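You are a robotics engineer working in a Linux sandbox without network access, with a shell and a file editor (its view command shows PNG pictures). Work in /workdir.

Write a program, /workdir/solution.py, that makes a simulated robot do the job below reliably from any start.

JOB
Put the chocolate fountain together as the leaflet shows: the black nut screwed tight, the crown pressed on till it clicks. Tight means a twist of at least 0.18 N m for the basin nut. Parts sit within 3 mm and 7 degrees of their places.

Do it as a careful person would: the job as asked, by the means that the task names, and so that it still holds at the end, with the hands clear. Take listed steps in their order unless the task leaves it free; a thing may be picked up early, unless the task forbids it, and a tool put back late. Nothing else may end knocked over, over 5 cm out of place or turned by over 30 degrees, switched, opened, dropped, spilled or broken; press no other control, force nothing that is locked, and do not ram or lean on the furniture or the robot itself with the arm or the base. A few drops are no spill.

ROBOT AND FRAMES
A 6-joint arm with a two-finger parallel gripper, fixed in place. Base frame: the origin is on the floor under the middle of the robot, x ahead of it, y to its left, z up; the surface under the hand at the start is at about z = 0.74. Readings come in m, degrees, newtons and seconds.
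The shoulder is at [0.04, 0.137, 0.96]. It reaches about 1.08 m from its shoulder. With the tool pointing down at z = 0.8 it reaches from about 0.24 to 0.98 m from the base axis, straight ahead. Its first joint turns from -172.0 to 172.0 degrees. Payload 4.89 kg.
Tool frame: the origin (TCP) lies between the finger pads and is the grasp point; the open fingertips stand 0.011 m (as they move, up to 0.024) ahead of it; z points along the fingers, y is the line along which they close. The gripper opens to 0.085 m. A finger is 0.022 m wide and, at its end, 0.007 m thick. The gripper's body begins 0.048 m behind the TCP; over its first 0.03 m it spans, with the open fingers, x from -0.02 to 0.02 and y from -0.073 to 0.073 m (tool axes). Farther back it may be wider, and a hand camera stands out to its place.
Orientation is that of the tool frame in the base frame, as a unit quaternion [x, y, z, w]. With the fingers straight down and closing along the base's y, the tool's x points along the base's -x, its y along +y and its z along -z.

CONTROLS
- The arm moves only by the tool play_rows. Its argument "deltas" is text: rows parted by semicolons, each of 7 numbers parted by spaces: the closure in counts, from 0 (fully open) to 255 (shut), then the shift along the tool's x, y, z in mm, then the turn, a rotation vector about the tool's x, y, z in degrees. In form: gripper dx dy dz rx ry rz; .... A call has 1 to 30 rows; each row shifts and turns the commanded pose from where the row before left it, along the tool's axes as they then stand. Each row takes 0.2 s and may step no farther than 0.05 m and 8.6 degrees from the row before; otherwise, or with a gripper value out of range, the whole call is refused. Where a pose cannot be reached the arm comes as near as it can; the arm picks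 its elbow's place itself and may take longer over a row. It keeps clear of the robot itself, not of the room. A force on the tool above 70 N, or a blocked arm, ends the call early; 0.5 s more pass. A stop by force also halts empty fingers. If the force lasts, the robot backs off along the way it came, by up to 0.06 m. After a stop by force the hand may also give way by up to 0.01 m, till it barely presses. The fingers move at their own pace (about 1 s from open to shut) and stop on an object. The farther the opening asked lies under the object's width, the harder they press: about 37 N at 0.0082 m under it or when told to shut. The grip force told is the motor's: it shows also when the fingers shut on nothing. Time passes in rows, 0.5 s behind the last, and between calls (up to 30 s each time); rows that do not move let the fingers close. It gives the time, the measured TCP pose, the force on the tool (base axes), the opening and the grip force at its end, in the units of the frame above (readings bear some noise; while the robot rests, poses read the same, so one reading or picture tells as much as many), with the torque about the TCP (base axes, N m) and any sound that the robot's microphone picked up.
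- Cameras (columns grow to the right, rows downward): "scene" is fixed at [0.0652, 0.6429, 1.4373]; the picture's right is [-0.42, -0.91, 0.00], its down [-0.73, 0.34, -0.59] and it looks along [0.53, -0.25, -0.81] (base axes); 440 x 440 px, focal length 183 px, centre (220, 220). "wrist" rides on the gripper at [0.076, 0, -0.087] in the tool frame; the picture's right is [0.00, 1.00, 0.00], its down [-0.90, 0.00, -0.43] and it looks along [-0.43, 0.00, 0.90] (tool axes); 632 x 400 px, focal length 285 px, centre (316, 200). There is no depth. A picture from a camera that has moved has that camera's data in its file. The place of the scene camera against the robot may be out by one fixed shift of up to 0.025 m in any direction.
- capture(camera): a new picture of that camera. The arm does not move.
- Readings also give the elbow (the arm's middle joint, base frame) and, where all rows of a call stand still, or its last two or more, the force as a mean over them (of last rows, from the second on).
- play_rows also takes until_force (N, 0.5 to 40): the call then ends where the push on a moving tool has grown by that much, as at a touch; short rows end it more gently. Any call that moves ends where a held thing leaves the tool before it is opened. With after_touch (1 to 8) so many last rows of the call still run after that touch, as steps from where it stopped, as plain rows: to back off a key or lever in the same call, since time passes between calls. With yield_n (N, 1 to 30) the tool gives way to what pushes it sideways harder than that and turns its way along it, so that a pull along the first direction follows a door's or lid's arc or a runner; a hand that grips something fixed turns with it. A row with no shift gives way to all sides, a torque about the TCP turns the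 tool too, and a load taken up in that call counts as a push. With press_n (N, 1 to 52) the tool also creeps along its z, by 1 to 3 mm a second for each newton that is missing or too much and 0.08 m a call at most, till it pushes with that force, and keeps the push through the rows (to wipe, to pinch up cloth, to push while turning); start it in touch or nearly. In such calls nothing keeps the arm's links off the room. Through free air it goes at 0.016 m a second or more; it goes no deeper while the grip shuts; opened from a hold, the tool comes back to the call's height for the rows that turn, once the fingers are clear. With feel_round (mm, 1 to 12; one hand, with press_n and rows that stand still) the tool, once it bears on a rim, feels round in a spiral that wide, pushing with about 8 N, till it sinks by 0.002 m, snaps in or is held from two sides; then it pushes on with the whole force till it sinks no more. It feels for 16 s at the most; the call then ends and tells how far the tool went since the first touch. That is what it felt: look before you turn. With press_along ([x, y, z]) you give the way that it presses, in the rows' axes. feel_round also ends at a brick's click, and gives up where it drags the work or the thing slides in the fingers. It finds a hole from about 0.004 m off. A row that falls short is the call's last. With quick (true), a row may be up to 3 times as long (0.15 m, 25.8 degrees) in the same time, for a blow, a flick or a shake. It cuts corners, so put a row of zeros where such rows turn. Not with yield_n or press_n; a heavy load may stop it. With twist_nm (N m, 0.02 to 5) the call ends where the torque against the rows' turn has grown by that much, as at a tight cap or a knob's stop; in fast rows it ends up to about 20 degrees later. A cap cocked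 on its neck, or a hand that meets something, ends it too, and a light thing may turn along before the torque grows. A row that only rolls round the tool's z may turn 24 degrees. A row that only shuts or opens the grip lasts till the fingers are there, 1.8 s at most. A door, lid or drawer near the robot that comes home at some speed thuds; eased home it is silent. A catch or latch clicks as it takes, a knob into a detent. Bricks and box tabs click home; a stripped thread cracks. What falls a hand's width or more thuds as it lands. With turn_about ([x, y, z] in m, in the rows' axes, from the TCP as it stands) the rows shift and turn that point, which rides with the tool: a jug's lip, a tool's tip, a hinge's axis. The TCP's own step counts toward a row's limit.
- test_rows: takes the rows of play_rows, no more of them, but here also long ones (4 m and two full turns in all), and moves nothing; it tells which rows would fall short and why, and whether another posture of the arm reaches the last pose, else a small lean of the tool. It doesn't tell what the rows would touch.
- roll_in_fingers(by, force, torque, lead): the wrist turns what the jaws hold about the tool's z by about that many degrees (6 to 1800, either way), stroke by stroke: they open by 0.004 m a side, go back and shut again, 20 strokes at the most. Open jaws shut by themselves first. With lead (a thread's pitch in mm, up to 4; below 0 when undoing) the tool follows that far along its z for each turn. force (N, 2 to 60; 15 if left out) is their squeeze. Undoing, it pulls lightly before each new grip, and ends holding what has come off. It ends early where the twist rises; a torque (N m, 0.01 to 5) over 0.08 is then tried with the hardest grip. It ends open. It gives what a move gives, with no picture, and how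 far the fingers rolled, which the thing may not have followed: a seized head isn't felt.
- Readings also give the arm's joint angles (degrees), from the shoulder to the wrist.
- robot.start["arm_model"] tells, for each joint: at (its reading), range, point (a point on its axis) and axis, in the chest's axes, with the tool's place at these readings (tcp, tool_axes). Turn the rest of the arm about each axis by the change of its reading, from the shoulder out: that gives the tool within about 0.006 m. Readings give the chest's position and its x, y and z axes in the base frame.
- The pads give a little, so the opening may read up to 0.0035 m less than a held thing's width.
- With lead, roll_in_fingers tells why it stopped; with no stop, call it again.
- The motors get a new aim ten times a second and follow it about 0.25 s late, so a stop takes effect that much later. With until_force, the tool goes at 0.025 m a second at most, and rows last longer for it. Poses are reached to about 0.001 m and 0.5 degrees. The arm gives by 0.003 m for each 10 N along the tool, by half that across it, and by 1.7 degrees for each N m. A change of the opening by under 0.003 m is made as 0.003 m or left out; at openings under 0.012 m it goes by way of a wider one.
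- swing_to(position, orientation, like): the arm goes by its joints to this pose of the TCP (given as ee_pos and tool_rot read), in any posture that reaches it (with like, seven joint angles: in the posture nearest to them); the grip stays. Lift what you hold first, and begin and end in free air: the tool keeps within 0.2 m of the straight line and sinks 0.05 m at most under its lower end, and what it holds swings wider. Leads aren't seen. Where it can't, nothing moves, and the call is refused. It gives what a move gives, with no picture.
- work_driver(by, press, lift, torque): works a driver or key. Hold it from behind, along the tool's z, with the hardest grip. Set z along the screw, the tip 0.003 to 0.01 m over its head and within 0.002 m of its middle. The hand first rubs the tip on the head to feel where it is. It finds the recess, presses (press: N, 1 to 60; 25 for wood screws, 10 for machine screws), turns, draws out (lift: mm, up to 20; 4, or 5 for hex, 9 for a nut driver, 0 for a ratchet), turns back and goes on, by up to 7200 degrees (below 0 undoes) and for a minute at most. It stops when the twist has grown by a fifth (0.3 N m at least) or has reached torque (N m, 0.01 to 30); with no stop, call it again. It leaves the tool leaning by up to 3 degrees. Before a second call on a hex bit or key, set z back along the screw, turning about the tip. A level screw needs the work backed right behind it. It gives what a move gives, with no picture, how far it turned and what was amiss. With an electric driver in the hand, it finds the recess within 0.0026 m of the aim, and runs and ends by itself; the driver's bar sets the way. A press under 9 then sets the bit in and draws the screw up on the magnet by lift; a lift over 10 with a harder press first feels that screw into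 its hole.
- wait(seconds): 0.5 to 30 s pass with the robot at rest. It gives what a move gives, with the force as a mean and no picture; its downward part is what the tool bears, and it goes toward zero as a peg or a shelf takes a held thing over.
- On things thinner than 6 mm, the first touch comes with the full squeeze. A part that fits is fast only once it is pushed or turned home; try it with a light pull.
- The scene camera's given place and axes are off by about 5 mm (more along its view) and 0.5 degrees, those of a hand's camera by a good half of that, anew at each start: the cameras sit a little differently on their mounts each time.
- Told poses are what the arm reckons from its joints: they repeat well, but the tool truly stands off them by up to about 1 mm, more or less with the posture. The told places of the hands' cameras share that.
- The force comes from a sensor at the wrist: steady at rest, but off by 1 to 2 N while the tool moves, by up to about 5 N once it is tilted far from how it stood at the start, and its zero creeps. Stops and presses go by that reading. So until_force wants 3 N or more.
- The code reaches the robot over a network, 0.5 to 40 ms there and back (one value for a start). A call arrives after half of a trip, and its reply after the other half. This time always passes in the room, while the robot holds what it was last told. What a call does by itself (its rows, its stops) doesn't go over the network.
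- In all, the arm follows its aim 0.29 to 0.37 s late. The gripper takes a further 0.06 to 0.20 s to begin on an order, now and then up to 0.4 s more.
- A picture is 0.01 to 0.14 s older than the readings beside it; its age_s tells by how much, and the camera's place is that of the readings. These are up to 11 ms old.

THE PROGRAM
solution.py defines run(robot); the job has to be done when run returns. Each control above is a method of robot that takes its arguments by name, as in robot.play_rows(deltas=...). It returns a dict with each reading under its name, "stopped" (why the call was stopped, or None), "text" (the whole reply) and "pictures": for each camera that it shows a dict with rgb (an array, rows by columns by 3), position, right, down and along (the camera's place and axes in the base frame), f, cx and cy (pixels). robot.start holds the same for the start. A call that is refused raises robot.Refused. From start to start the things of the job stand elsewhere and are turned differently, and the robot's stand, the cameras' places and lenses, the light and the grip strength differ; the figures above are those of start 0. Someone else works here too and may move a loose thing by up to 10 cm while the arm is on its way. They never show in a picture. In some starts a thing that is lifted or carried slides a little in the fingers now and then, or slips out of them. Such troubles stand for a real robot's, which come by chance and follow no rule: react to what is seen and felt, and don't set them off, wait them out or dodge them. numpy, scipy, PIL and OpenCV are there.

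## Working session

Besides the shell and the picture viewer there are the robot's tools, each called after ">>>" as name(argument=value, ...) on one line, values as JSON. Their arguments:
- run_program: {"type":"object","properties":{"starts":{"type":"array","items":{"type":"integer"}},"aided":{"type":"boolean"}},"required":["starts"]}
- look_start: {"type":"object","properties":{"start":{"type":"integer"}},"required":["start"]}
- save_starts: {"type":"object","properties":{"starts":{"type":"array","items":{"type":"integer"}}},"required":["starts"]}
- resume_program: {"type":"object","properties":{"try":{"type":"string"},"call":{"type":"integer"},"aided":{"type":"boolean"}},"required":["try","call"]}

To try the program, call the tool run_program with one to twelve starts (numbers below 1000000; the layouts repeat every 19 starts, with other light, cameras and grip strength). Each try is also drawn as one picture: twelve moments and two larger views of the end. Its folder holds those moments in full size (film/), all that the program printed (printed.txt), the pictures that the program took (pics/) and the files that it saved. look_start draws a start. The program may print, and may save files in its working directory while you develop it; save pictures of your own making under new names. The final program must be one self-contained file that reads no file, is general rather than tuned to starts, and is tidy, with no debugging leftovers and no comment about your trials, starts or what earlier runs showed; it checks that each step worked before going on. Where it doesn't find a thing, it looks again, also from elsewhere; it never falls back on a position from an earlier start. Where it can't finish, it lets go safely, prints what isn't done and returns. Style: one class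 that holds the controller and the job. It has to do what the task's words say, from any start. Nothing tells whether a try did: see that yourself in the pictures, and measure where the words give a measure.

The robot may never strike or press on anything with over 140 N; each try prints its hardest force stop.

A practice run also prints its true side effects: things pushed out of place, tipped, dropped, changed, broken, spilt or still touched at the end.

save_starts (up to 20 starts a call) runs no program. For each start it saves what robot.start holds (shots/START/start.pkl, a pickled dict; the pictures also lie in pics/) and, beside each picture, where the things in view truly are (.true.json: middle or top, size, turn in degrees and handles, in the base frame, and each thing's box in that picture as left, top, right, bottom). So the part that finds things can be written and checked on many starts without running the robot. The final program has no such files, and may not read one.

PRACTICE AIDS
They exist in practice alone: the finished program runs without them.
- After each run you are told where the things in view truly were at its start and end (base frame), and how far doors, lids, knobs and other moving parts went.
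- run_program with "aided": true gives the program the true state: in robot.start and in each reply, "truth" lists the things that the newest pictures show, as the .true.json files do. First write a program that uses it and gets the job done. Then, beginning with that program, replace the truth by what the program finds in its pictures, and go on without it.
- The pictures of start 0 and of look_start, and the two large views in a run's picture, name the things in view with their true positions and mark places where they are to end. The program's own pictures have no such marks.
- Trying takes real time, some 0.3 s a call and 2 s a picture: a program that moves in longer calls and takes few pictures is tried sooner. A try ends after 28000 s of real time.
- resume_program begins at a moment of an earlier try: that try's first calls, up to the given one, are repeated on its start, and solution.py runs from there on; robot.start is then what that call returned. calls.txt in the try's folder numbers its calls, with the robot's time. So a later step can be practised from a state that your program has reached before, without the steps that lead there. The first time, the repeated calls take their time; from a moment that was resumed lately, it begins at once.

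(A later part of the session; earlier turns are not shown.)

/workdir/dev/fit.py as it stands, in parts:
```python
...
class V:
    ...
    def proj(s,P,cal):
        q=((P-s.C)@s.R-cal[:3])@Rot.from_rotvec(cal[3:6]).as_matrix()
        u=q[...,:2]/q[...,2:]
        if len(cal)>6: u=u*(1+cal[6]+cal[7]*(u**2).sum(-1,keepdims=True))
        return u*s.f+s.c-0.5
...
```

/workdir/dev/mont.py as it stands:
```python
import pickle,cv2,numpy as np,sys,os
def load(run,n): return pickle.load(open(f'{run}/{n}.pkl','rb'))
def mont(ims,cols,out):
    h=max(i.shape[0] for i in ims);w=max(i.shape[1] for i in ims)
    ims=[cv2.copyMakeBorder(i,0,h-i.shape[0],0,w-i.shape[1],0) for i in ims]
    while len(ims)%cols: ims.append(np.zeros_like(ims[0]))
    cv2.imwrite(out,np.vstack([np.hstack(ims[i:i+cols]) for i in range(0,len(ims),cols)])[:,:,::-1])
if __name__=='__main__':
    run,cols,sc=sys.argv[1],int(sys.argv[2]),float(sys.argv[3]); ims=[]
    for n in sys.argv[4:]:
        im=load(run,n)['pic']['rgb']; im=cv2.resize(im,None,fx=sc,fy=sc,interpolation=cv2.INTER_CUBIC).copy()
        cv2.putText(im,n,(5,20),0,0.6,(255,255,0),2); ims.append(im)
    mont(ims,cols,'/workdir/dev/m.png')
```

View /workdir/dev/m.png

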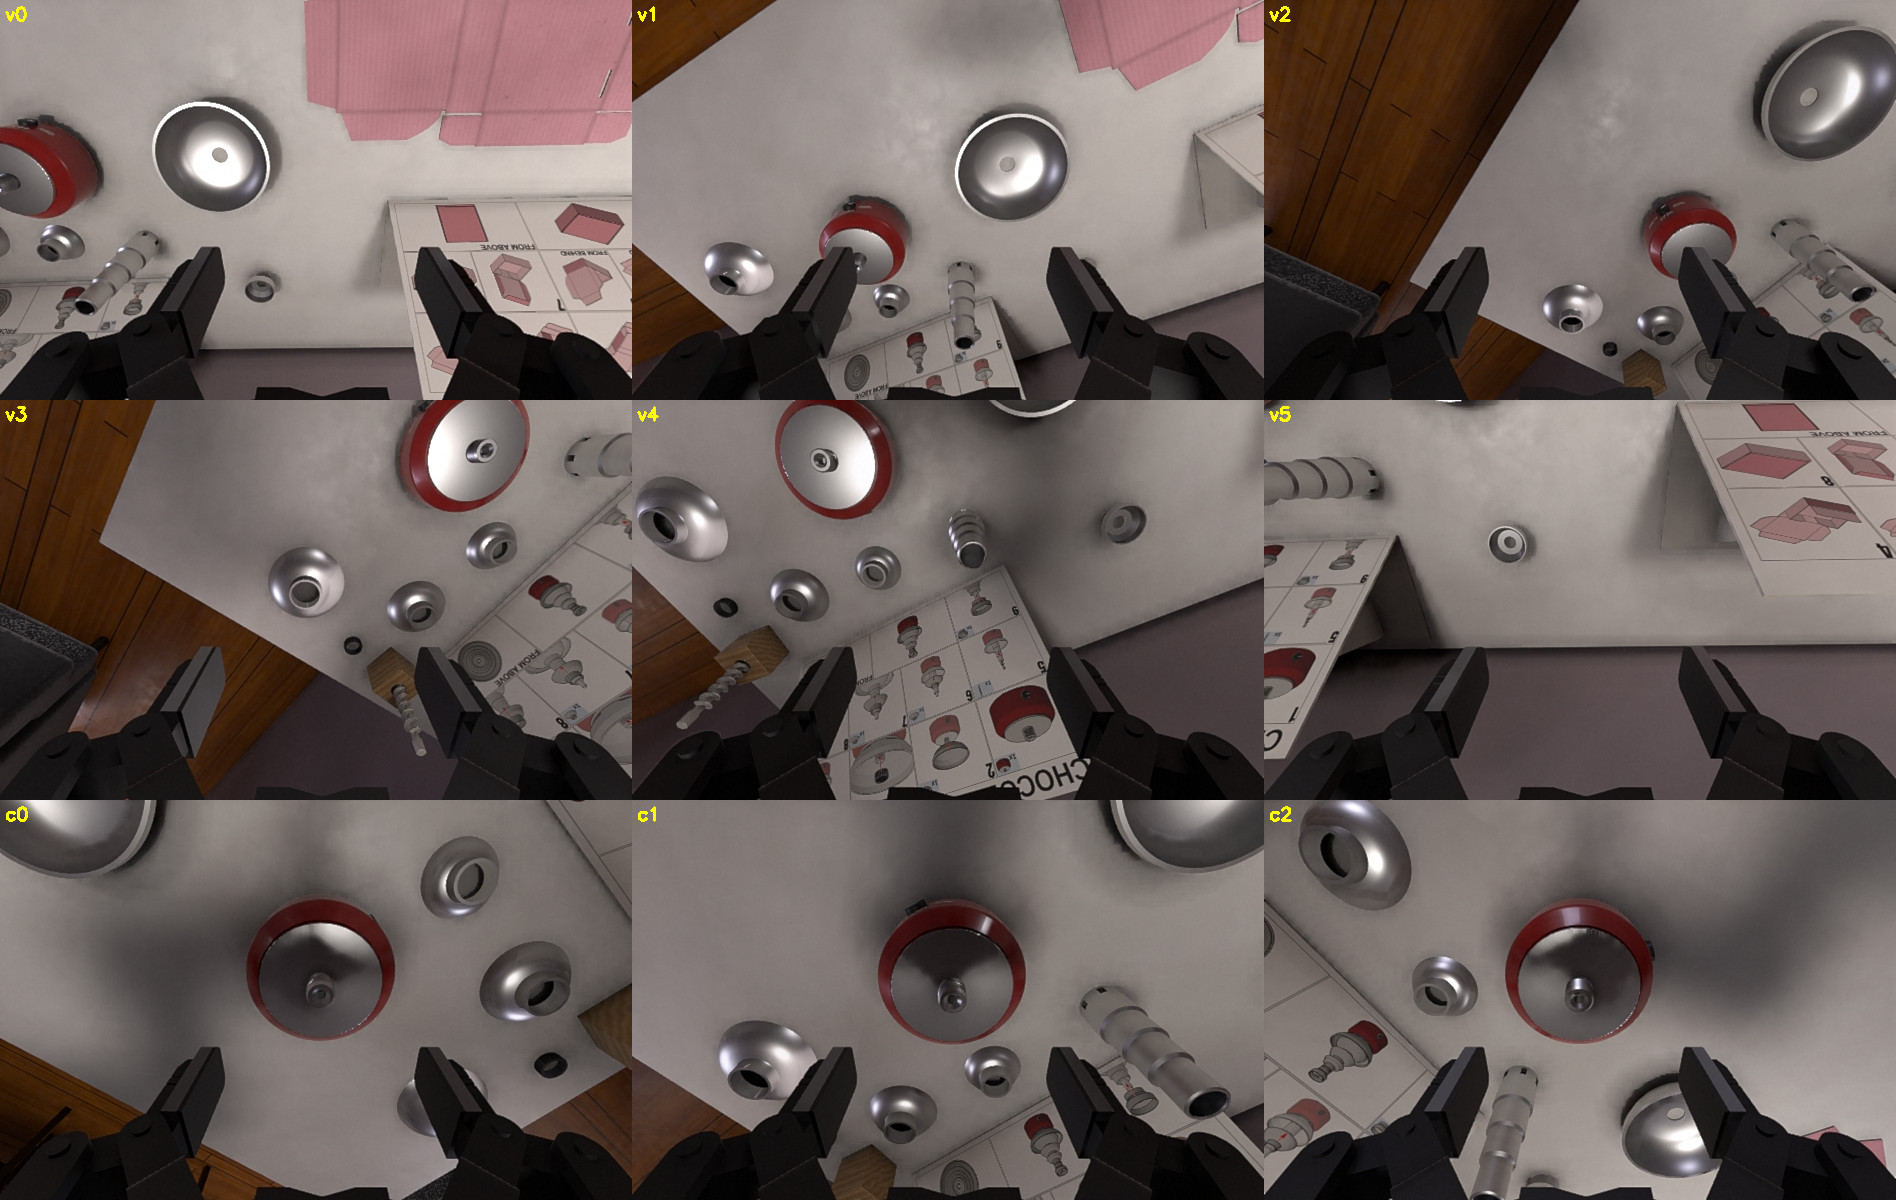

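View /workdir/start0/pics/000_scene.png

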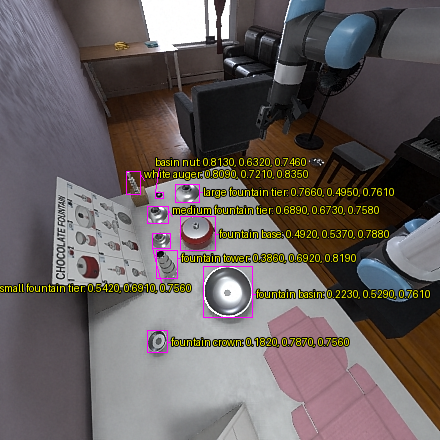

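>>> run_program(starts=[29,30,31,32,33,34,35,36,37], aided=true)

```text
start 29: the program ran to its end; ended at 41 s after 30 calls; force stops 0; side effects: none; picture: runs/011_start29/film.png
truly, at the start (base frame, m): fountain base middle [0.376, 0.485, 0.788], turned 11.0 degrees; fountain basin middle [0.152, 0.427, 0.761], turned 132.0 degrees; fountain tower middle [0.107, 0.695, 0.819], turned -55.0 degrees; white auger middle [0.628, 0.727, 0.835], turned -92.0 degrees; large fountain tier middle [0.636, 0.484, 0.761], turned 14.0 degrees; medium fountain tier middle [0.474, 0.672, 0.758], turned -114.0 degrees; small fountain tier middle [0.334, 0.634, 0.756], turned -75.0 degrees; basin nut middle [0.506, 0.541, 0.746], turned -110.0 degrees; fountain crown middle [0.23, 0.619, 0.756], turned 122.0 degrees
truly, at the end (base frame, m): fountain base middle [0.376, 0.485, 0.788], turned 11.0 degrees; fountain basin middle [0.152, 0.427, 0.761], turned 132.0 degrees; fountain tower middle [0.107, 0.695, 0.819], turned -55.0 degrees; white auger middle [0.628, 0.727, 0.835], turned -92.0 degrees; large fountain tier middle [0.636, 0.484, 0.761], turned 14.0 degrees; medium fountain tier middle [0.474, 0.672, 0.758], turned -114.0 degrees; small fountain tier middle [0.334, 0.634, 0.756], turned -75.0 degrees; basin nut middle [0.506, 0.541, 0.746], turned -110.0 degrees; fountain crown middle [0.23, 0.619, 0.756], turned 122.0 degrees; auger stand middle [0.628, 0.727, 0.773], turned -2.0 degrees; fountain leaflet middle [0.481, 0.881, 0.873], turned -1.0 degrees
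truly, parts that move: pink box lid flap turns from 90 (shut) to 0 (open) degrees: 0 at the start, 0 to 0 on the way, 0 at the end; pink box left lid wing turns from 90 (shut) to 0 (open) degrees: 0 at the start, 0 to 0 on the way, 0 at the end; pink box lid turns from 90 (shut) to 0 (open) degrees: 0 at the start, 0 to 0 on the way, 0 at the end; pink box right lid wing turns from 90 (shut) to 0 (open) degrees: 0 at the start, 0 to 0 on the way, 0 at the end
c t 31.8 pos [0.3629, 0.4987, 0.9557] rot [0.367, 0.93, 0.0, 0.0] F [0.0, -0.6, 0.7] T [0.07, -0.02, 0.0] gap 0.0853 0.1 q [45.4, 15.8, 0.0, 100.2, 115.9, 90.0, 88.5] stop None
   wanted [0.3614 0.4987 0.955 ] [0.367 0.93  0.    0.   ]
c t 35.0 pos [0.3661, 0.468, 0.9557] rot [-0.477, 0.879, 0.002, 0.001] F [0.2, 0.1, -0.3] T [-0.01, 0.02, -0.01] gap 0.0853 0.2 q [42.9, 12.5, 0.0, 104.4, 117.1, 89.8, -14.1] stop None
   wanted [0.3651 0.4682 0.955 ] [-0.476  0.879  0.     0.   ]
c t 38.3 pos [0.3953, 0.4769, 0.956] rot [0.98, -0.2, -0.001, 0.001] F [-0.4, -1.0, 0.5] T [0.14, -0.05, 0.0] gap 0.0853 0.2 q [41.6, 15.7, 0.0, 100.1, 115.7, 89.9, -115.3] stop None
   wanted [0.3944 0.4772 0.955 ] [ 0.98 -0.2   0.   -0.  ]
err [ 0.9 -0.3  1. ] [-0.09  0.14  0.02]
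err [ 1.   0.1 -0.4] [-0.09  0.14  0.02]
err [-0.6 -0.5 -0.2] [ 0.25 -0.52  0.02]

start 30: the program ran to its end; ended at 39 s after 30 calls; force stops 0; side effects: none; picture: runs/011_start30/film.png
truly, at the start (base frame, m): fountain base middle [0.442, 0.509, 0.788], turned -158.0 degrees; fountain basin middle [0.2, 0.492, 0.761], turned -103.0 degrees; fountain tower middle [0.204, 0.645, 0.819], turned 38.0 degrees; white auger middle [0.675, 0.712, 0.835], turned -73.0 degrees; large fountain tier middle [0.692, 0.58, 0.761], turned -171.0 degrees; medium fountain tier middle [0.518, 0.698, 0.758], turned 146.0 degrees; small fountain tier middle [0.373, 0.7, 0.756], turned -86.0 degrees; basin nut middle [0.472, 0.33, 0.746], turned -180.0 degrees; fountain crown middle [0.123, 0.762, 0.756], turned 25.0 degrees; pink box left lid wing middle [-0.139, 0.487, 0.741], turned to 0.0 degrees (shut 90.0, open 0.0); pink box left back ear middle [-0.25, 0.497, 0.741], turned to 0.0 degrees (shut 90.0, open 0.0); pink box lid middle [-0.142, 0.39, 0.741], turned to 0.0 degrees (shut 90.0, open 0.0); pink box lid flap middle [-0.04, 0.39, 0.741], turned to 0.0 degrees (shut 90.0, open 0.0); pink box back wall middle [-0.249, 0.39, 0.741], turned to -0.0 degrees (shut 90.0, open 0.0); box leaflet middle [-0.36, 0.709, 0.873], turned 0.0 degrees; pink box left side middle [-0.362, 0.497, 0.741], turned to 0.0 degrees (shut 90.0, open 0.0)
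truly, at the end (base frame, m): fountain base middle [0.442, 0.509, 0.788], turned -158.0 degrees; fountain basin middle [0.2, 0.492, 0.761], turned -103.0 degrees; fountain tower middle [0.204, 0.645, 0.819], turned 38.0 degrees; white auger middle [0.675, 0.712, 0.835], turned -73.0 degrees; large fountain tier middle [0.692, 0.58, 0.761], turned -171.0 degrees; medium fountain tier middle [0.518, 0.698, 0.758], turned 146.0 degrees; small fountain tier middle [0.373, 0.7, 0.756], turned -86.0 degrees; basin nut middle [0.472, 0.33, 0.746], turned -180.0 degrees; fountain crown middle [0.123, 0.762, 0.756], turned 25.0 degrees; auger stand middle [0.675, 0.712, 0.773], turned 17.0 degrees; fountain leaflet middle [0.46, 0.884, 0.873], turned 0.0 degrees
truly, parts that move: pink box left lid wing turns from 90 (shut) to 0 (open) degrees: 0 at the start, 0 to 0 on the way, 0 at the end; pink box left back ear turns from 90 (shut) to 0 (open) degrees: 0 at the start, 0 to 0 on the way, 0 at the end; pink box lid turns from 90 (shut) to 0 (open) degrees: 0 at the start, 0 to 0 on the way, 0 at the end; pink box lid flap turns from 90 (shut) to 0 (open) degrees: 0 at the start, 0 to 0 on the way, 0 at the end; pink box back wall turns from 90 (shut) to 0 (open) degrees: -0 at the start, -0 to -0 on the way, -0 at the end; pink box left side turns from 90 (shut) to 0 (open) degrees: 0 at the start, 0 to 0 on the way, 0 at the end; pink box right lid wing turns from 90 (shut) to 0 (open) degrees: 0 at the start, 0 to 0 on the way, 0 at the end
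c t 29.6 pos [0.43, 0.5232, 0.9558] rot [0.397, 0.918, -0.003, -0.001] F [-0.8, -0.3, 1.0] T [0.05, -0.13, 0.02] gap 0.0852 0.0 q [42.7, 23.1, 0.0, 89.8, 112.6, 90.0, 89.5] stop None
   wanted [0.4283 0.5236 0.955 ] [0.398 0.917 0.    0.   ]
c t 33.0 pos [0.4315, 0.4928, 0.9559] rot [-0.446, 0.895, 0.001, 0.0] F [0.0, 0.0, 0.5] T [0.01, -0.02, 0.0] gap 0.0852 0.1 q [40.4, 20.0, 0.0, 94.4, 114.4, 89.9, -12.5] stop None
   wanted [0.43  0.493 0.955] [-0.447  0.894  0.     0.   ]
c t 36.3 pos [0.461, 0.4997, 0.9565] rot [0.973, -0.233, -0.001, 0.002] F [-0.4, -0.5, 1.0] T [0.05, -0.07, 0.0] gap 0.0852 0.1 q [39.2, 23.0, 0.0, 89.8, 112.6, 90.0, -113.9] stop None
   wanted [0.4598 0.5    0.955 ] [ 0.973 -0.232  0.    -0.   ]
err [ 1.2 -0.3  1.5] [-0.2   0.16 -0.05]
err [ 0.1 -0.2 -0.5] [ 0.25 -0.41 -0.05]
err [ 0.2 -0.1 -0.3] [-0.2   0.16 -0.05]

start 31: the program ran to its end; ended at 40 s after 30 calls; force stops 0; side effects: none; picture: runs/011_start31/film.png
truly, at the start (base frame, m): fountain base middle [0.431, 0.565, 0.788], turned 85.0 degrees; fountain basin middle [0.221, 0.535, 0.761], turned 177.0 degrees; fountain tower middle [0.258, 0.81, 0.819], turned 34.0 degrees; white auger middle [0.734, 0.731, 0.835], turned -90.0 degrees; large fountain tier middle [0.809, 0.578, 0.761], turned 1.0 degrees; medium fountain tier middle [0.627, 0.69, 0.758], turned -96.0 degrees; small fountain tier middle [0.487, 0.706, 0.756], turned 77.0 degrees; basin nut middle [0.534, 0.428, 0.746], turned 154.0 degrees; fountain crown middle [0.352, 0.722, 0.756], turned -160.0 degrees; pink box left lid wing middle [-0.039, 0.537, 0.741], turned to 0.0 degrees (shut 90.0, open 0.0); pink box lid middle [-0.042, 0.44, 0.741], turned to 0.0 degrees (shut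 90.0, open 0.0); pink box left back ear middle [-0.15, 0.547, 0.741], turned to 0.0 degrees (shut 90.0, open 0.0); pink box lid flap middle [0.06, 0.44, 0.741], turned to 0.0 degrees (shut 90.0, open 0.0); pink box back wall middle [-0.149, 0.44, 0.741], turned to -0.0 degrees (shut 90.0, open 0.0); pink box right lid wing middle [-0.039, 0.343, 0.741], turned to 0.0 degrees (shut 90.0, open 0.0); box leaflet middle [-0.26, 0.759, 0.873], turned 0.0 degrees
truly, at the end (base frame, m): fountain base middle [0.431, 0.565, 0.788], turned 85.0 degrees; fountain basin middle [0.221, 0.535, 0.761], turned 177.0 degrees; fountain tower middle [0.258, 0.81, 0.819], turned 34.0 degrees; white auger middle [0.734, 0.731, 0.835], turned -90.0 degrees; medium fountain tier middle [0.627, 0.69, 0.758], turned -96.0 degrees; small fountain tier middle [0.487, 0.706, 0.756], turned 77.0 degrees; basin nut middle [0.534, 0.428, 0.746], turned 154.0 degrees; fountain crown middle [0.352, 0.722, 0.756], turned -160.0 degrees; auger stand middle [0.734, 0.731, 0.773], turned -1.0 degrees; fountain leaflet middle [0.554, 0.938, 0.873], turned 0.0 degrees
truly, parts that move: pink box left lid wing turns from 90 (shut) to 0 (open) degrees: 0 at the start, 0 to 0 on the way, 0 at the end; pink box lid turns from 90 (shut) to 0 (open) degrees: 0 at the start, 0 to 0 on the way, 0 at the end; pink box left back ear turns from 90 (shut) to 0 (open) degrees: 0 at the start, 0 to 0 on the way, 0 at the end; pink box lid flap turns from 90 (shut) to 0 (open) degrees: 0 at the start, 0 to 0 on the way, 0 at the end; pink box back wall turns from 90 (shut) to 0 (open) degrees: -0 at the start, -0 to -0 on the way, -0 at the end; pink box right lid wing turns from 90 (shut) to 0 (open) degrees: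 0 at the start, 0 to 0 on the way, 0 at the end; pink box right back ear turns from 90 (shut) to 0 (open) degrees: 0 at the start, 0 to 0 on the way, 0 at the end
c t 30.3 pos [0.4175, 0.5779, 0.9554] rot [0.371, 0.929, 0.001, 0.0] F [0.1, 0.2, 0.3] T [-0.02, 0.03, 0.01] gap 0.0853 0.0 q [46.9, 27.9, 0.0, 82.8, 110.8, 89.9, 90.4] stop None
   wanted [0.4164 0.5787 0.955 ] [0.369 0.929 0.    0.   ]
c t 33.7 pos [0.4213, 0.5472, 0.9551] rot [-0.473, 0.881, 0.001, 0.0] F [-0.2, 0.1, 0.3] T [-0.01, -0.02, 0.01] gap 0.0853 0.1 q [44.7, 24.9, 0.0, 87.4, 112.2, 89.9, -11.7] stop None
   wanted [0.42   0.5483 0.955 ] [-0.475  0.88   0.     0.   ]
c t 37.0 pos [0.4502, 0.5561, 0.9556] rot [0.979, -0.204, -0.001, 0.002] F [-0.2, 0.3, 0.2] T [-0.04, -0.02, 0.0] gap 0.0853 0.1 q [43.6, 28.1, 0.0, 82.4, 110.2, 90.0, -112.9] stop None
   wanted [0.4494 0.5571 0.955 ] [ 0.979 -0.202  0.    -0.   ]
err [ 0.8 -1.   0.6] [-0.2   0.16 -0.25]
err [ 0.1  0.3 -0.1] [ 0.34 -0.07 -0.25]
err [ 0.   0.2 -0.2] [-0.22  0.05  0.45]

start 32: the program ran to its end; ended at 40 s after 30 calls; force stops 0; side effects: none; picture: runs/011_start32/film.png
truly, at the start (base frame, m): fountain base middle [0.313, 0.567, 0.788], turned -6.0 degrees; fountain basin middle [0.138, 0.367, 0.761], turned 83.0 degrees; fountain tower middle [0.028, 0.619, 0.819], turned 117.0 degrees; white auger middle [0.57, 0.674, 0.835], turned -108.0 degrees; large fountain tier middle [0.519, 0.469, 0.761], turned -158.0 degrees; medium fountain tier middle [0.413, 0.716, 0.758], turned 1.0 degrees; small fountain tier middle [0.255, 0.721, 0.756], turned -78.0 degrees; basin nut middle [0.284, 0.423, 0.746], turned 121.0 degrees; fountain leaflet middle [0.353, 0.885, 0.873], turned -2.0 degrees
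truly, at the end (base frame, m): fountain base middle [0.313, 0.567, 0.788], turned -6.0 degrees; fountain basin middle [0.138, 0.367, 0.761], turned 83.0 degrees; fountain tower middle [0.028, 0.619, 0.819], turned 117.0 degrees; white auger middle [0.57, 0.674, 0.835], turned -108.0 degrees; large fountain tier middle [0.519, 0.469, 0.761], turned -158.0 degrees; medium fountain tier middle [0.413, 0.716, 0.758], turned 1.0 degrees; small fountain tier middle [0.255, 0.721, 0.756], turned -78.0 degrees; basin nut middle [0.284, 0.423, 0.746], turned 121.0 degrees; fountain crown middle [0.001, 0.788, 0.756], turned 101.0 degrees; auger stand middle [0.57, 0.674, 0.773], turned -18.0 degrees; fountain leaflet middle [0.353, 0.885, 0.873], turned -2.0 degrees
truly, parts that move: pink box lid flap turns from 90 (shut) to 0 (open) degrees: 0 at the start, 0 to 0 on the way, 0 at the end; pink box left lid wing turns from 90 (shut) to 0 (open) degrees: 0 at the start, 0 to 0 on the way, 0 at the end; pink box lid turns from 90 (shut) to 0 (open) degrees: 0 at the start, 0 to 0 on the way, 0 at the end; pink box right lid wing turns from 90 (shut) to 0 (open) degrees: 0 at the start, 0 to 0 on the way, 0 at the end
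c t 30.2 pos [0.2979, 0.5789, 0.9556] rot [0.292, 0.957, 0.001, -0.002] F [-0.1, -0.3, 0.8] T [0.05, 0.0, 0.02] gap 0.0853 0.0 q [55.2, 21.1, 0.0, 92.8, 113.9, 89.7, 89.1] stop None
   wanted [0.2964 0.5782 0.955 ] [0.293 0.956 0.    0.   ]
c t 33.6 pos [0.3056, 0.5492, 0.9557] rot [-0.545, 0.838, 0.001, 0.0] F [0.0, 0.1, -0.1] T [-0.01, 0.0, 0.01] gap 0.0853 0.0 q [53.0, 18.0, 0.0, 97.1, 115.2, 89.9, -13.2] stop None
   wanted [0.3049 0.5487 0.955 ] [-0.544  0.839  0.     0.   ]
c t 37.0 pos [0.3333, 0.5623, 0.9558] rot [0.992, -0.123, 0.0, 0.001] F [-0.4, -0.4, 0.5] T [0.05, -0.04, 0.01] gap 0.0853 0.0 q [51.7, 21.0, 0.0, 92.8, 113.8, 90.0, -114.2] stop None
   wanted [0.3324 0.5621 0.955 ] [ 0.992 -0.122  0.    -0.   ]
err [0.9 0.2 0.8] [-0.11  0.01 -0.09]
err [-0.   0.2 -0.2] [0.   0.   0.04]
err [ 0.1  0.2 -0.2] [-0.11  0.01  0.04]

start 33: the program ran to its end; ended at 39 s after 30 calls; force stops 0; side effects: none; picture: runs/011_start33/film.png
truly, at the start (base frame, m): fountain base middle [0.465, 0.568, 0.788], turned 2.0 degrees; fountain basin middle [0.241, 0.482, 0.761], turned -150.0 degrees; fountain tower middle [0.189, 0.801, 0.819], turned 128.0 degrees; white auger middle [0.792, 0.642, 0.835], turned -87.0 degrees; large fountain tier middle [0.676, 0.51, 0.761], turned -105.0 degrees; medium fountain tier middle [0.594, 0.668, 0.758], turned -82.0 degrees; small fountain tier middle [0.306, 0.665, 0.756], turned -113.0 degrees; basin nut middle [0.565, 0.43, 0.746], turned -88.0 degrees; fountain crown middle [0.178, 0.681, 0.756], turned 34.0 degrees; box leaflet middle [-0.31, 0.709, 0.873], turned 0.0 degrees; pink box left lid wing middle [-0.089, 0.487, 0.741], turned to 0.0 degrees (shut 90.0, open 0.0); pink box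 left back ear middle [-0.2, 0.497, 0.741], turned to 0.0 degrees (shut 90.0, open 0.0); pink box lid middle [-0.092, 0.39, 0.741], turned to 0.0 degrees (shut 90.0, open 0.0); pink box back wall middle [-0.199, 0.39, 0.741], turned to -0.0 degrees (shut 90.0, open 0.0); pink box left side middle [-0.312, 0.497, 0.741], turned to 0.0 degrees (shut 90.0, open 0.0); pink box lid flap middle [0.01, 0.39, 0.741], turned to 0.0 degrees (shut 90.0, open 0.0)
truly, at the end (base frame, m): fountain base middle [0.465, 0.568, 0.788], turned 2.0 degrees; fountain basin middle [0.241, 0.482, 0.761], turned -150.0 degrees; fountain tower middle [0.189, 0.801, 0.819], turned 128.0 degrees; white auger middle [0.792, 0.642, 0.835], turned -87.0 degrees; large fountain tier middle [0.676, 0.51, 0.761], turned -105.0 degrees; medium fountain tier middle [0.594, 0.668, 0.758], turned -82.0 degrees; small fountain tier middle [0.306, 0.665, 0.756], turned -113.0 degrees; basin nut middle [0.565, 0.43, 0.746], turned -88.0 degrees; fountain crown middle [0.178, 0.681, 0.756], turned 34.0 degrees; fountain leaflet middle [0.523, 0.889, 0.873], turned 1.0 degrees; auger stand middle [0.792, 0.642, 0.773], turned 3.0 degrees
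truly, parts that move: pink box left lid wing turns from 90 (shut) to 0 (open) degrees: 0 at the start, 0 to 0 on the way, 0 at the end; pink box left back ear turns from 90 (shut) to 0 (open) degrees: 0 at the start, 0 to 0 on the way, 0 at the end; pink box lid turns from 90 (shut) to 0 (open) degrees: 0 at the start, 0 to 0 on the way, 0 at the end; pink box back wall turns from 90 (shut) to 0 (open) degrees: -0 at the start, -0 to -0 on the way, -0 at the end; pink box left side turns from 90 (shut) to 0 (open) degrees: 0 at the start, 0 to 0 on the way, 0 at the end; pink box lid flap turns from 90 (shut) to 0 (open) degrees: 0 at the start, 0 to 0 on the way, 0 at the end; pink box right lid wing turns from 90 (shut) to 0 (open) degrees: 0 at the start, 0 to 0 on the way, 0 at the end
c t 30.0 pos [0.4519, 0.5812, 0.955] rot [0.388, 0.922, 0.0, 0.0] F [0.2, 0.0, 0.4] T [0.01, 0.03, 0.0] gap 0.0853 0.1 q [45.0, 30.8, 0.0, 78.3, 109.1, 90.0, 90.6] stop None
   wanted [0.451  0.5823 0.955 ] [0.387 0.922 0.    0.   ]
c t 33.3 pos [0.4548, 0.5512, 0.9559] rot [-0.458, 0.889, 0.001, 0.0] F [0.2, 0.6, 0.2] T [-0.11, 0.01, 0.0] gap 0.0853 0.1 q [43.0, 27.7, 0.0, 83.1, 110.8, 89.9, -11.5] stop None
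   wanted [0.4534 0.5517 0.955 ] [-0.458  0.889  0.     0.   ]
c t 36.7 pos [0.4842, 0.5588, 0.9556] rot [0.975, -0.223, -0.001, 0.002] F [-0.5, 0.1, 0.1] T [-0.04, -0.09, 0.0] gap 0.0853 0.1 q [41.8, 30.9, 0.0, 78.0, 108.7, 90.0, -112.5] stop None
   wanted [0.4831 0.5594 0.955 ] [ 0.975 -0.221  0.    -0.   ]
err [ 1.1 -0.6  0.6] [-0.2   0.16 -0.28]
err [-0.1 -0.4  0.3] [-0.1  -0.45  0.31]
err [-0.1 -0.1 -0.6] [ 0.27  0.17 -0.16]

start 34: the program ran to its end; ended at 41 s after 30 calls; force stops 0; side effects: none; picture: runs/011_start34/film.png
truly, at the start (base frame, m): fountain base middle [0.334, 0.582, 0.788], turned -4.0 degrees; fountain basin middle [0.107, 0.524, 0.761], turned -88.0 degrees; fountain tower middle [0.083, 0.886, 0.819], turned 129.0 degrees; white auger middle [0.639, 0.805, 0.835], turned -73.0 degrees; large fountain tier middle [0.608, 0.53, 0.761], turned -96.0 degrees; medium fountain tier middle [0.501, 0.758, 0.758], turned -83.0 degrees; small fountain tier middle [0.326, 0.759, 0.756], turned -117.0 degrees; basin nut middle [0.451, 0.533, 0.746], turned 51.0 degrees; fountain crown middle [0.196, 0.754, 0.756], turned 90.0 degrees
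truly, at the end (base frame, m): fountain base middle [0.334, 0.582, 0.788], turned -4.0 degrees; fountain basin middle [0.107, 0.524, 0.761], turned -88.0 degrees; fountain tower middle [0.083, 0.886, 0.819], turned 129.0 degrees; white auger middle [0.639, 0.805, 0.835], turned -73.0 degrees; large fountain tier middle [0.608, 0.53, 0.761], turned -96.0 degrees; medium fountain tier middle [0.501, 0.758, 0.758], turned -83.0 degrees; small fountain tier middle [0.326, 0.759, 0.756], turned -117.0 degrees; basin nut middle [0.451, 0.533, 0.746], turned 51.0 degrees; fountain crown middle [0.196, 0.754, 0.756], turned 90.0 degrees; fountain leaflet middle [0.37, 0.945, 0.873], turned 0.0 degrees; auger stand middle [0.639, 0.805, 0.773], turned 17.0 degrees
truly, parts that move: pink box lid flap turns from 90 (shut) to 0 (open) degrees: 0 at the start, 0 to 0 on the way, 0 at the end; pink box lid turns from 90 (shut) to 0 (open) degrees: 0 at the start, 0 to 0 on the way, 0 at the end; pink box left lid wing turns from 90 (shut) to 0 (open) degrees: 0 at the start, 0 to 0 on the way, 0 at the end; pink box right lid wing turns from 90 (shut) to 0 (open) degrees: 0 at the start, 0 to 0 on the way, 0 at the end; pink box back wall turns from 90 (shut) to 0 (open) degrees: -0 at the start, -0 to -0 on the way, -0 at the end; pink box left back ear turns from 90 (shut) to 0 (open) degrees: 0 at the start, 0 to 0 on the way, 0 at the end
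c t 32.0 pos [0.3189, 0.5942, 0.9556] rot [0.301, 0.954, -0.002, 0.0] F [0.1, 0.2, 0.1] T [-0.02, 0.0, 0.02] gap 0.0852 0.0 q [54.6, 24.0, 0.0, 88.6, 112.4, 90.1, 89.6] stop None
   wanted [0.3177 0.5935 0.955 ] [0.302 0.953 0.    0.   ]
c t 35.3 pos [0.3263, 0.564, 0.9552] rot [-0.535, 0.845, 0.002, 0.001] F [0.4, 0.3, -0.3] T [-0.05, 0.06, 0.01] gap 0.0852 0.1 q [52.3, 20.7, 0.0, 93.4, 114.3, 89.9, -12.5] stop None
   wanted [0.3255 0.5639 0.955 ] [-0.536  0.844  0.     0.   ]
c t 38.6 pos [0.3545, 0.5771, 0.9557] rot [0.991, -0.133, -0.001, 0.001] F [0.0, 0.0, 0.2] T [-0.01, -0.01, 0.0] gap 0.0852 0.2 q [51.0, 24.0, 0.0, 88.6, 112.5, 90.0, -113.7] stop None
   wanted [0.3533 0.5768 0.955 ] [ 0.991 -0.132  0.    -0.   ]
err [1.2 0.3 0.7] [-0.1   0.13 -0.08]
err [0.3 0.2 0.5] [-0.1   0.13 -0.19]
err [-0.8 -0.2 -1. ] [ 0.07 -0.36  0.28]

start 35: the program ran to its end; ended at 39 s after 30 calls; force stops 0; side effects: none; picture: runs/011_start35/film.png
truly, at the start (base frame, m): fountain base middle [0.395, 0.657, 0.788], turned -1.0 degrees; fountain basin middle [0.125, 0.629, 0.761], turned -115.0 degrees; fountain tower middle [0.236, 0.814, 0.819], turned 37.0 degrees; white auger middle [0.667, 0.784, 0.835], turned -99.0 degrees; large fountain tier middle [0.571, 0.451, 0.761], turned 15.0 degrees; medium fountain tier middle [0.561, 0.667, 0.758], turned -167.0 degrees; small fountain tier middle [0.517, 0.797, 0.756], turned -76.0 degrees; basin nut middle [0.687, 0.689, 0.746], turned 89.0 degrees; fountain crown middle [0.066, 0.833, 0.756], turned 37.0 degrees; pink box lid flap middle [-0.04, 0.49, 0.741], turned to 0.0 degrees (shut 90.0, open 0.0)
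truly, at the end (base frame, m): fountain base middle [0.395, 0.657, 0.788], turned -1.0 degrees; fountain basin middle [0.125, 0.629, 0.761], turned -115.0 degrees; fountain tower middle [0.236, 0.814, 0.819], turned 37.0 degrees; white auger middle [0.667, 0.784, 0.835], turned -99.0 degrees; large fountain tier middle [0.571, 0.451, 0.761], turned 15.0 degrees; medium fountain tier middle [0.561, 0.667, 0.758], turned -167.0 degrees; small fountain tier middle [0.517, 0.797, 0.756], turned -76.0 degrees; basin nut middle [0.687, 0.689, 0.746], turned 89.0 degrees; fountain crown middle [0.066, 0.833, 0.756], turned 37.0 degrees; auger stand middle [0.667, 0.784, 0.773], turned -9.0 degrees; fountain leaflet middle [0.46, 0.984, 0.873], turned 0.0 degrees
truly, parts that move: pink box lid flap turns from 90 (shut) to 0 (open) degrees: 0 at the start, 0 to 0 on the way, 0 at the end; pink box lid turns from 90 (shut) to 0 (open) degrees: 0 at the start, 0 to 0 on the way, 0 at the end; pink box right lid wing turns from 90 (shut) to 0 (open) degrees: 0 at the start, 0 to 0 on the way, 0 at the end; pink box left lid wing turns from 90 (shut) to 0 (open) degrees: 0 at the start, 0 to 0 on the way, 0 at the end; pink box back wall turns from 90 (shut) to 0 (open) degrees: -0 at the start, -0 to -0 on the way, -0 at the end; pink box right back ear turns from 90 (shut) to 0 (open) degrees: 0 at the start, 0 to 0 on the way, 0 at the end; pink box left back ear turns from 90 (shut) to 0 (open) degrees: 0 at the start, 0 to 0 on the way, 0 at the end
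c t 29.9 pos [0.3799, 0.6694, 0.955] rot [0.318, 0.948, 0.0, -0.001] F [0.0, -0.1, 0.2] T [0.0, -0.02, 0.0] gap 0.0852 0.0 q [54.0, 36.3, 0.0, 69.2, 105.6, 89.9, 91.1] stop None
   wanted [0.379 0.669 0.955] [0.317 0.948 0.    0.   ]
c t 33.2 pos [0.387, 0.6392, 0.9557] rot [-0.521, 0.854, 0.0, -0.001] F [0.3, 0.3, -0.1] T [-0.07, 0.06, 0.0] gap 0.0852 0.0 q [52.2, 33.1, 0.0, 74.4, 107.4, 90.0, -10.6] stop None
   wanted [0.3859 0.6392 0.955 ] [-0.522  0.853  0.     0.   ]
c t 36.5 pos [0.4154, 0.6514, 0.9554] rot [0.989, -0.148, 0.0, 0.002] F [-0.2, -0.1, -0.1] T [0.0, -0.03, 0.01] gap 0.0852 0.0 q [51.0, 36.5, 0.0, 68.9, 105.2, 90.2, -111.9] stop None
   wanted [0.4141 0.6511 0.955 ] [ 0.989 -0.148  0.    -0.   ]
err [1.3 0.3 0.4] [-0.23  0.03 -0.01]
err [-0.5  0.2  0.1] [ 0.34 -0.05 -0.12]
err [-0.4  0.3  0.2] [-0.24 -0.08 -0.12]

start 36: the program ran to its end; ended at 39 s after 30 calls; force stops 0; side effects: none; picture: runs/011_start36/film.png
truly, at the start (base frame, m): fountain base middle [0.384, 0.444, 0.788], turned 23.0 degrees; fountain basin middle [0.156, 0.539, 0.761], turned 176.0 degrees; fountain tower middle [0.264, 0.708, 0.819], turned -89.0 degrees; large fountain tier middle [0.633, 0.577, 0.761], turned 91.0 degrees; medium fountain tier middle [0.493, 0.663, 0.758], turned -90.0 degrees; small fountain tier middle [0.351, 0.612, 0.756], turned -16.0 degrees; fountain crown middle [0.053, 0.776, 0.756], turned 160.0 degrees; pink box lid flap middle [-0.09, 0.39, 0.741], turned to 0.0 degrees (shut 90.0, open 0.0); pink box left lid wing middle [-0.189, 0.487, 0.741], turned to 0.0 degrees (shut 90.0, open 0.0); pink box lid middle [-0.192, 0.39, 0.741], turned to 0.0 degrees (shut 90.0, open 0.0); pink box right lid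 wing middle [-0.189, 0.293, 0.741], turned to 0.0 degrees (shut 90.0, open 0.0)
truly, at the end (base frame, m): fountain base middle [0.384, 0.444, 0.788], turned 23.0 degrees; fountain basin middle [0.156, 0.539, 0.761], turned 176.0 degrees; fountain tower middle [0.264, 0.708, 0.819], turned -89.0 degrees; large fountain tier middle [0.633, 0.577, 0.761], turned 91.0 degrees; medium fountain tier middle [0.493, 0.663, 0.758], turned -90.0 degrees; small fountain tier middle [0.351, 0.612, 0.756], turned -16.0 degrees; basin nut middle [0.571, 0.467, 0.746], turned 156.0 degrees; fountain crown middle [0.053, 0.776, 0.756], turned 160.0 degrees; auger stand middle [0.668, 0.71, 0.773], turned -27.0 degrees
truly, parts that move: pink box lid flap turns from 90 (shut) to 0 (open) degrees: 0 at the start, 0 to 0 on the way, 0 at the end; pink box left lid wing turns from 90 (shut) to 0 (open) degrees: 0 at the start, 0 to 0 on the way, 0 at the end; pink box lid turns from 90 (shut) to 0 (open) degrees: 0 at the start, 0 to 0 on the way, 0 at the end; pink box right lid wing turns from 90 (shut) to 0 (open) degrees: 0 at the start, 0 to 0 on the way, 0 at the end
c t 29.8 pos [0.371, 0.4582, 0.9563] rot [0.392, 0.92, -0.001, 0.002] F [0.0, 0.2, 0.4] T [-0.04, 0.01, 0.01] gap 0.0853 0.1 q [41.9, 12.0, 0.0, 104.9, 116.9, 90.2, 88.1] stop None
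   wanted [0.3701 0.4584 0.955 ] [0.392 0.92  0.    0.   ]
c t 33.2 pos [0.3729, 0.4273, 0.9552] rot [-0.452, 0.892, 0.001, 0.0] F [-0.2, 0.1, 0.2] T [-0.01, -0.03, 0.0] gap 0.0853 0.0 q [39.0, 8.9, 0.0, 108.9, 117.8, 89.8, -14.8] stop None
   wanted [0.3722 0.4278 0.955 ] [-0.453  0.891  0.     0.   ]
c t 36.5 pos [0.4032, 0.4349, 0.956] rot [0.974, -0.225, 0.001, 0.0] F [0.2, 0.0, 0.5] T [-0.02, 0.02, 0.0] gap 0.0853 0.0 q [37.7, 11.9, 0.0, 105.0, 117.0, 90.1, -116.3] stop None
   wanted [0.402  0.4352 0.955 ] [ 0.974 -0.226  0.    -0.   ]
err [ 1.2 -0.3  1. ] [-0.03 -0.11  0.1 ]
err [0.1 0.  0.2] [-0.03 -0.11 -0.01]
err [0.1 0.  0.2] [-0.03 -0.11 -0.01]

start 37: the program ran to its end; ended at 42 s after 30 calls; force stops 0; side effects: none; picture: runs/011_start37/film.png
truly, at the start (base frame, m): fountain base middle [0.307, 0.449, 0.788], turned 14.0 degrees; fountain basin middle [0.065, 0.559, 0.761], turned -101.0 degrees; fountain tower middle [0.041, 0.72, 0.819], turned 0.0 degrees; white auger middle [0.62, 0.674, 0.835], turned -118.0 degrees; large fountain tier middle [0.593, 0.451, 0.761], turned 119.0 degrees; medium fountain tier middle [0.488, 0.636, 0.758], turned -115.0 degrees; small fountain tier middle [0.266, 0.668, 0.756], turned -84.0 degrees; basin nut middle [0.442, 0.477, 0.746], turned -123.0 degrees; fountain crown middle [0.142, 0.731, 0.756], turned -96.0 degrees
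truly, at the end (base frame, m): fountain base middle [0.307, 0.449, 0.788], turned 14.0 degrees; fountain basin middle [0.065, 0.559, 0.761], turned -101.0 degrees; fountain tower middle [0.041, 0.72, 0.819], turned 0.0 degrees; white auger middle [0.62, 0.674, 0.835], turned -118.0 degrees; large fountain tier middle [0.593, 0.451, 0.761], turned 119.0 degrees; medium fountain tier middle [0.488, 0.636, 0.758], turned -115.0 degrees; small fountain tier middle [0.266, 0.668, 0.756], turned -84.0 degrees; basin nut middle [0.442, 0.477, 0.746], turned -123.0 degrees; fountain crown middle [0.142, 0.731, 0.756], turned -96.0 degrees; auger stand middle [0.62, 0.674, 0.773], turned -28.0 degrees
truly, parts that move: pink box lid flap turns from 90 (shut) to 0 (open) degrees: 0 at the start, 0 to 0 on the way, 0 at the end; pink box left lid wing turns from 90 (shut) to 0 (open) degrees: 0 at the start, 0 to 0 on the way, 0 at the end; pink box lid turns from 90 (shut) to 0 (open) degrees: 0 at the start, 0 to 0 on the way, 0 at the end
c t 32.3 pos [0.2928, 0.4616, 0.9557] rot [0.332, 0.943, -0.002, -0.001] F [0.1, 1.1, 0.1] T [-0.17, 0.01, 0.01] gap 0.0851 0.0 q [48.2, 7.2, 0.0, 110.7, 117.8, 90.0, 87.0] stop None
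   wanted [0.2914 0.4615 0.955 ] [0.332 0.943 0.    0.   ]
c t 35.6 pos [0.2988, 0.4316, 0.9559] rot [-0.507, 0.862, 0.0, 0.002] F [-0.6, 0.1, 0.0] T [-0.02, -0.08, 0.0] gap 0.0851 0.1 q [45.3, 3.9, 0.0, 114.5, 118.6, 90.0, -15.7] stop None
   wanted [0.2974 0.4315 0.955 ] [-0.509  0.861  0.     0.   ]
c t 38.9 pos [0.3275, 0.442, 0.9558] rot [0.986, -0.164, 0.0, 0.0] F [-1.0, 0.8, 0.5] T [-0.13, -0.14, 0.01] gap 0.0851 0.1 q [43.8, 7.1, 0.0, 110.9, 118.0, 90.0, -117.3] stop None
   wanted [0.3259 0.4425 0.955 ] [ 0.987 -0.163  0.    -0.   ]
err [ 1.6 -0.5  0.8] [ 0.    0.   -0.07]
err [-0.4  0.5 -0.2] [ 0.11 -0.02 -0.3 ]
err [ 0.5 -0.3 -0.2] [ 0.11 -0.02  0.29]
```

```bash
cd /workdir; cat > dev/layouts.py <<'E'
import pickle,glob,numpy as np
SHORT={'fountain base':'base','fountain basin':'basin','large fountain tier':'large','medium fountain tier':'medium','small fountain tier':'small','basin nut':'nut','fountain tower':'tower','fountain crown':'crown','white auger':'auger','auger stand':'stand','fountain leaflet':'leaflet','box leaflet':'leaflet2'}
def rundir(s): return glob.glob(f'/workdir/runs/01[01]_start{s}')[0]
def truth(s):
    T={}
    fs=[f'/workdir/shots/{s%19}/start.pkl']+sorted(glob.glob(rundir(s)+'/*.pkl'))
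    for f in fs:
        d=pickle.load(open(f,'rb'))
        for t in d.get('truth') or []:
            if t['name'] in SHORT: T[SHORT[t['name']]]=t
    import json
    for f in glob.glob(f'/workdir/shots/{s%19}/pics/*.true.json'):
        d=json.load(open(f))
        for t in (d if isinstance(d,list) else d.get('things',[])):
            if t['name'] in SHORT: T.setdefault(SHORT[t['name']],t)
    return T
if __name__=='__main__':
    L={}
    for s in range(19,38):
        T=truth(s); L[s%19]={k:(*t['centre'][:2],t['yaw']) for k,t in T.items()}
        x,y,a=L[s%19]['base']; L[s%19]['base']=(x-.003*np.sin(np.radians(a)),y+.003*np.cos(np.radians(a)),a)
        print(s%19,[k for k in SHORT.values() if k not in T],L[s%19].get('leaflet'),L[s%19].get('leaflet2'))
    pickle.dump(L,open('/workdir/dev/layouts.pkl','wb'))
E
python3 dev/layouts.py; python3 dev/mont.py runs/011_start34 3 1.0 v0 v1 v2 v3 v4 v5
```

```text
0 [] (0.564, 0.876, 2.0) (-0.26, 0.709, 0.0)
1 ['leaflet2'] (1.088, 0.22, -44.0) None
2 [] (0.534, 0.887, 1.0) (-0.26, 0.709, 0.0)
3 ['leaflet2'] (0.512, 0.886, -2.0) None
4 ['leaflet2'] (0.531, 0.888, 1.0) None
5 ['leaflet2'] (0.443, 0.885, -2.0) None
6 [] (0.505, 0.923, -2.0) (-0.36, 0.759, 0.0)
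7 ['leaflet2'] (0.445, 0.891, 0.0) None
8 [] (0.46, 0.891, -1.0) (-0.36, 0.709, 0.0)
9 ['leaflet2'] (0.576, 0.893, 0.0) None
10 ['leaflet2'] (0.481, 0.881, -1.0) None
11 [] (0.46, 0.884, 0.0) (-0.36, 0.709, 0.0)
12 [] (0.554, 0.938, 0.0) (-0.26, 0.759, 0.0)
13 [] (0.353, 0.885, -2.0) (-0.46, 0.709, 0.0)
14 [] (0.523, 0.889, 1.0) (-0.31, 0.709, 0.0)
15 [] (0.37, 0.945, 0.0) (-0.41, 0.759, 0.0)
16 [] (0.46, 0.984, 0.0) (-0.36, 0.809, 0.0)
17 ['leaflet2'] (0.435, 0.885, -1.0) None
18 ['leaflet2'] (0.36, 0.884, 0.0) None
```

View /workdir/dev/m.png

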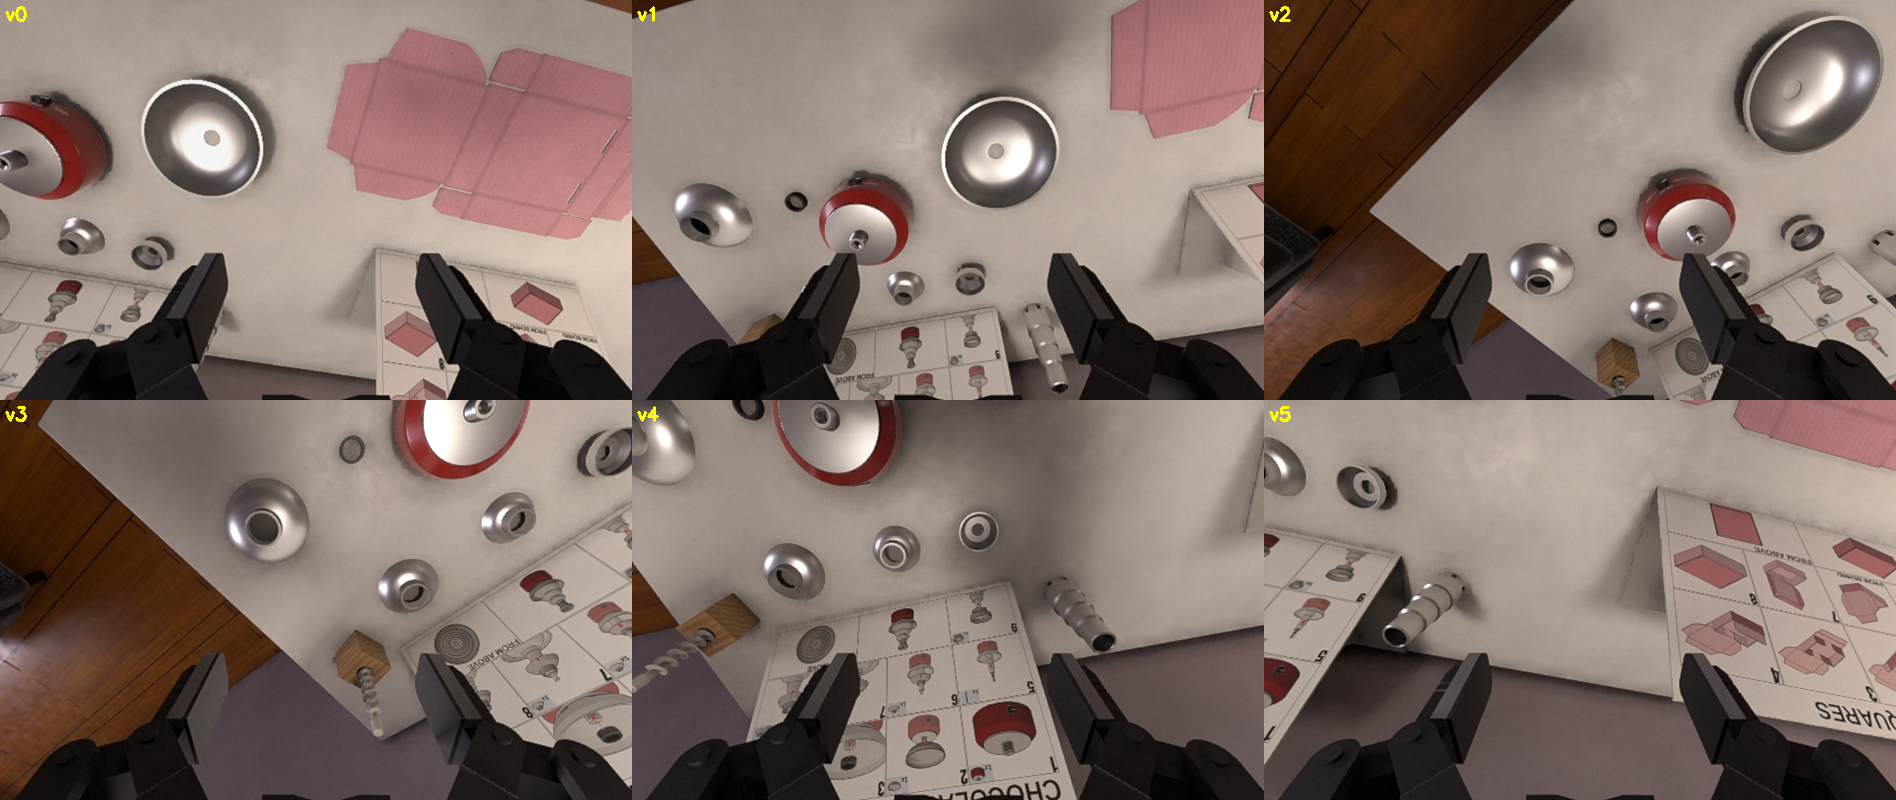

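```bash
cd /workdir/dev; cat > leaf.py <<'E'
from fit import *
from layouts import *
L=pickle.load(open('layouts.pkl','rb'))
out=[]
for lean in (22,28,34):
  row=[]
  for s in (34,35):
    x,y,a=L[s%19]['leaflet']; a=np.radians(a); ex=np.array([np.cos(a),np.sin(a),0]); ey=np.array([-np.sin(a),np.cos(a),0])
    up=ey*np.sin(np.radians(lean))+np.array([0,0,np.cos(np.radians(lean))])
    u,w=np.meshgrid(np.arange(-.25,.25,.001),np.arange(.34,-.03,-.001))
    P=np.array([x,y,.74])-ey*.0965+u[...,None]*ex+w[...,None]*up
    acc=0;n=0
    for k in range(6):
        v=V(rundir(s)+f'/v{k}.pkl'); uv=v.proj(P,np.array([0,0,.002,0,0,0])).astype(np.float32)
        m=cv2.remap(v.mask,uv[...,0],uv[...,1],0)[...,None].astype(float); acc=acc+m*cv2.remap(v.rgb,uv[...,0],uv[...,1],1); n=n+m
    row.append((acc/np.maximum(n,1)).astype(np.uint8))
  out.append(np.vstack(row))
cv2.imwrite('m.png',np.hstack(out)[:,:,::-1])
E
python3 leaf.py; python3 -c "
import pickle,glob,cv2,numpy as np
ims=[]
for s in (1,6,13,15):
    d=pickle.load(open(f'/workdir/shots/{s}/start.pkl','rb')); ims.append(cv2.resize(d['pictures']['scene']['rgb'],None,fx=1.5,fy=1.5))
cv2.imwrite('m2.png',np.vstack([np.hstack(ims[:2]),np.hstack(ims[2:])])[:,:,::-1])"
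```

```text
(no output)
```

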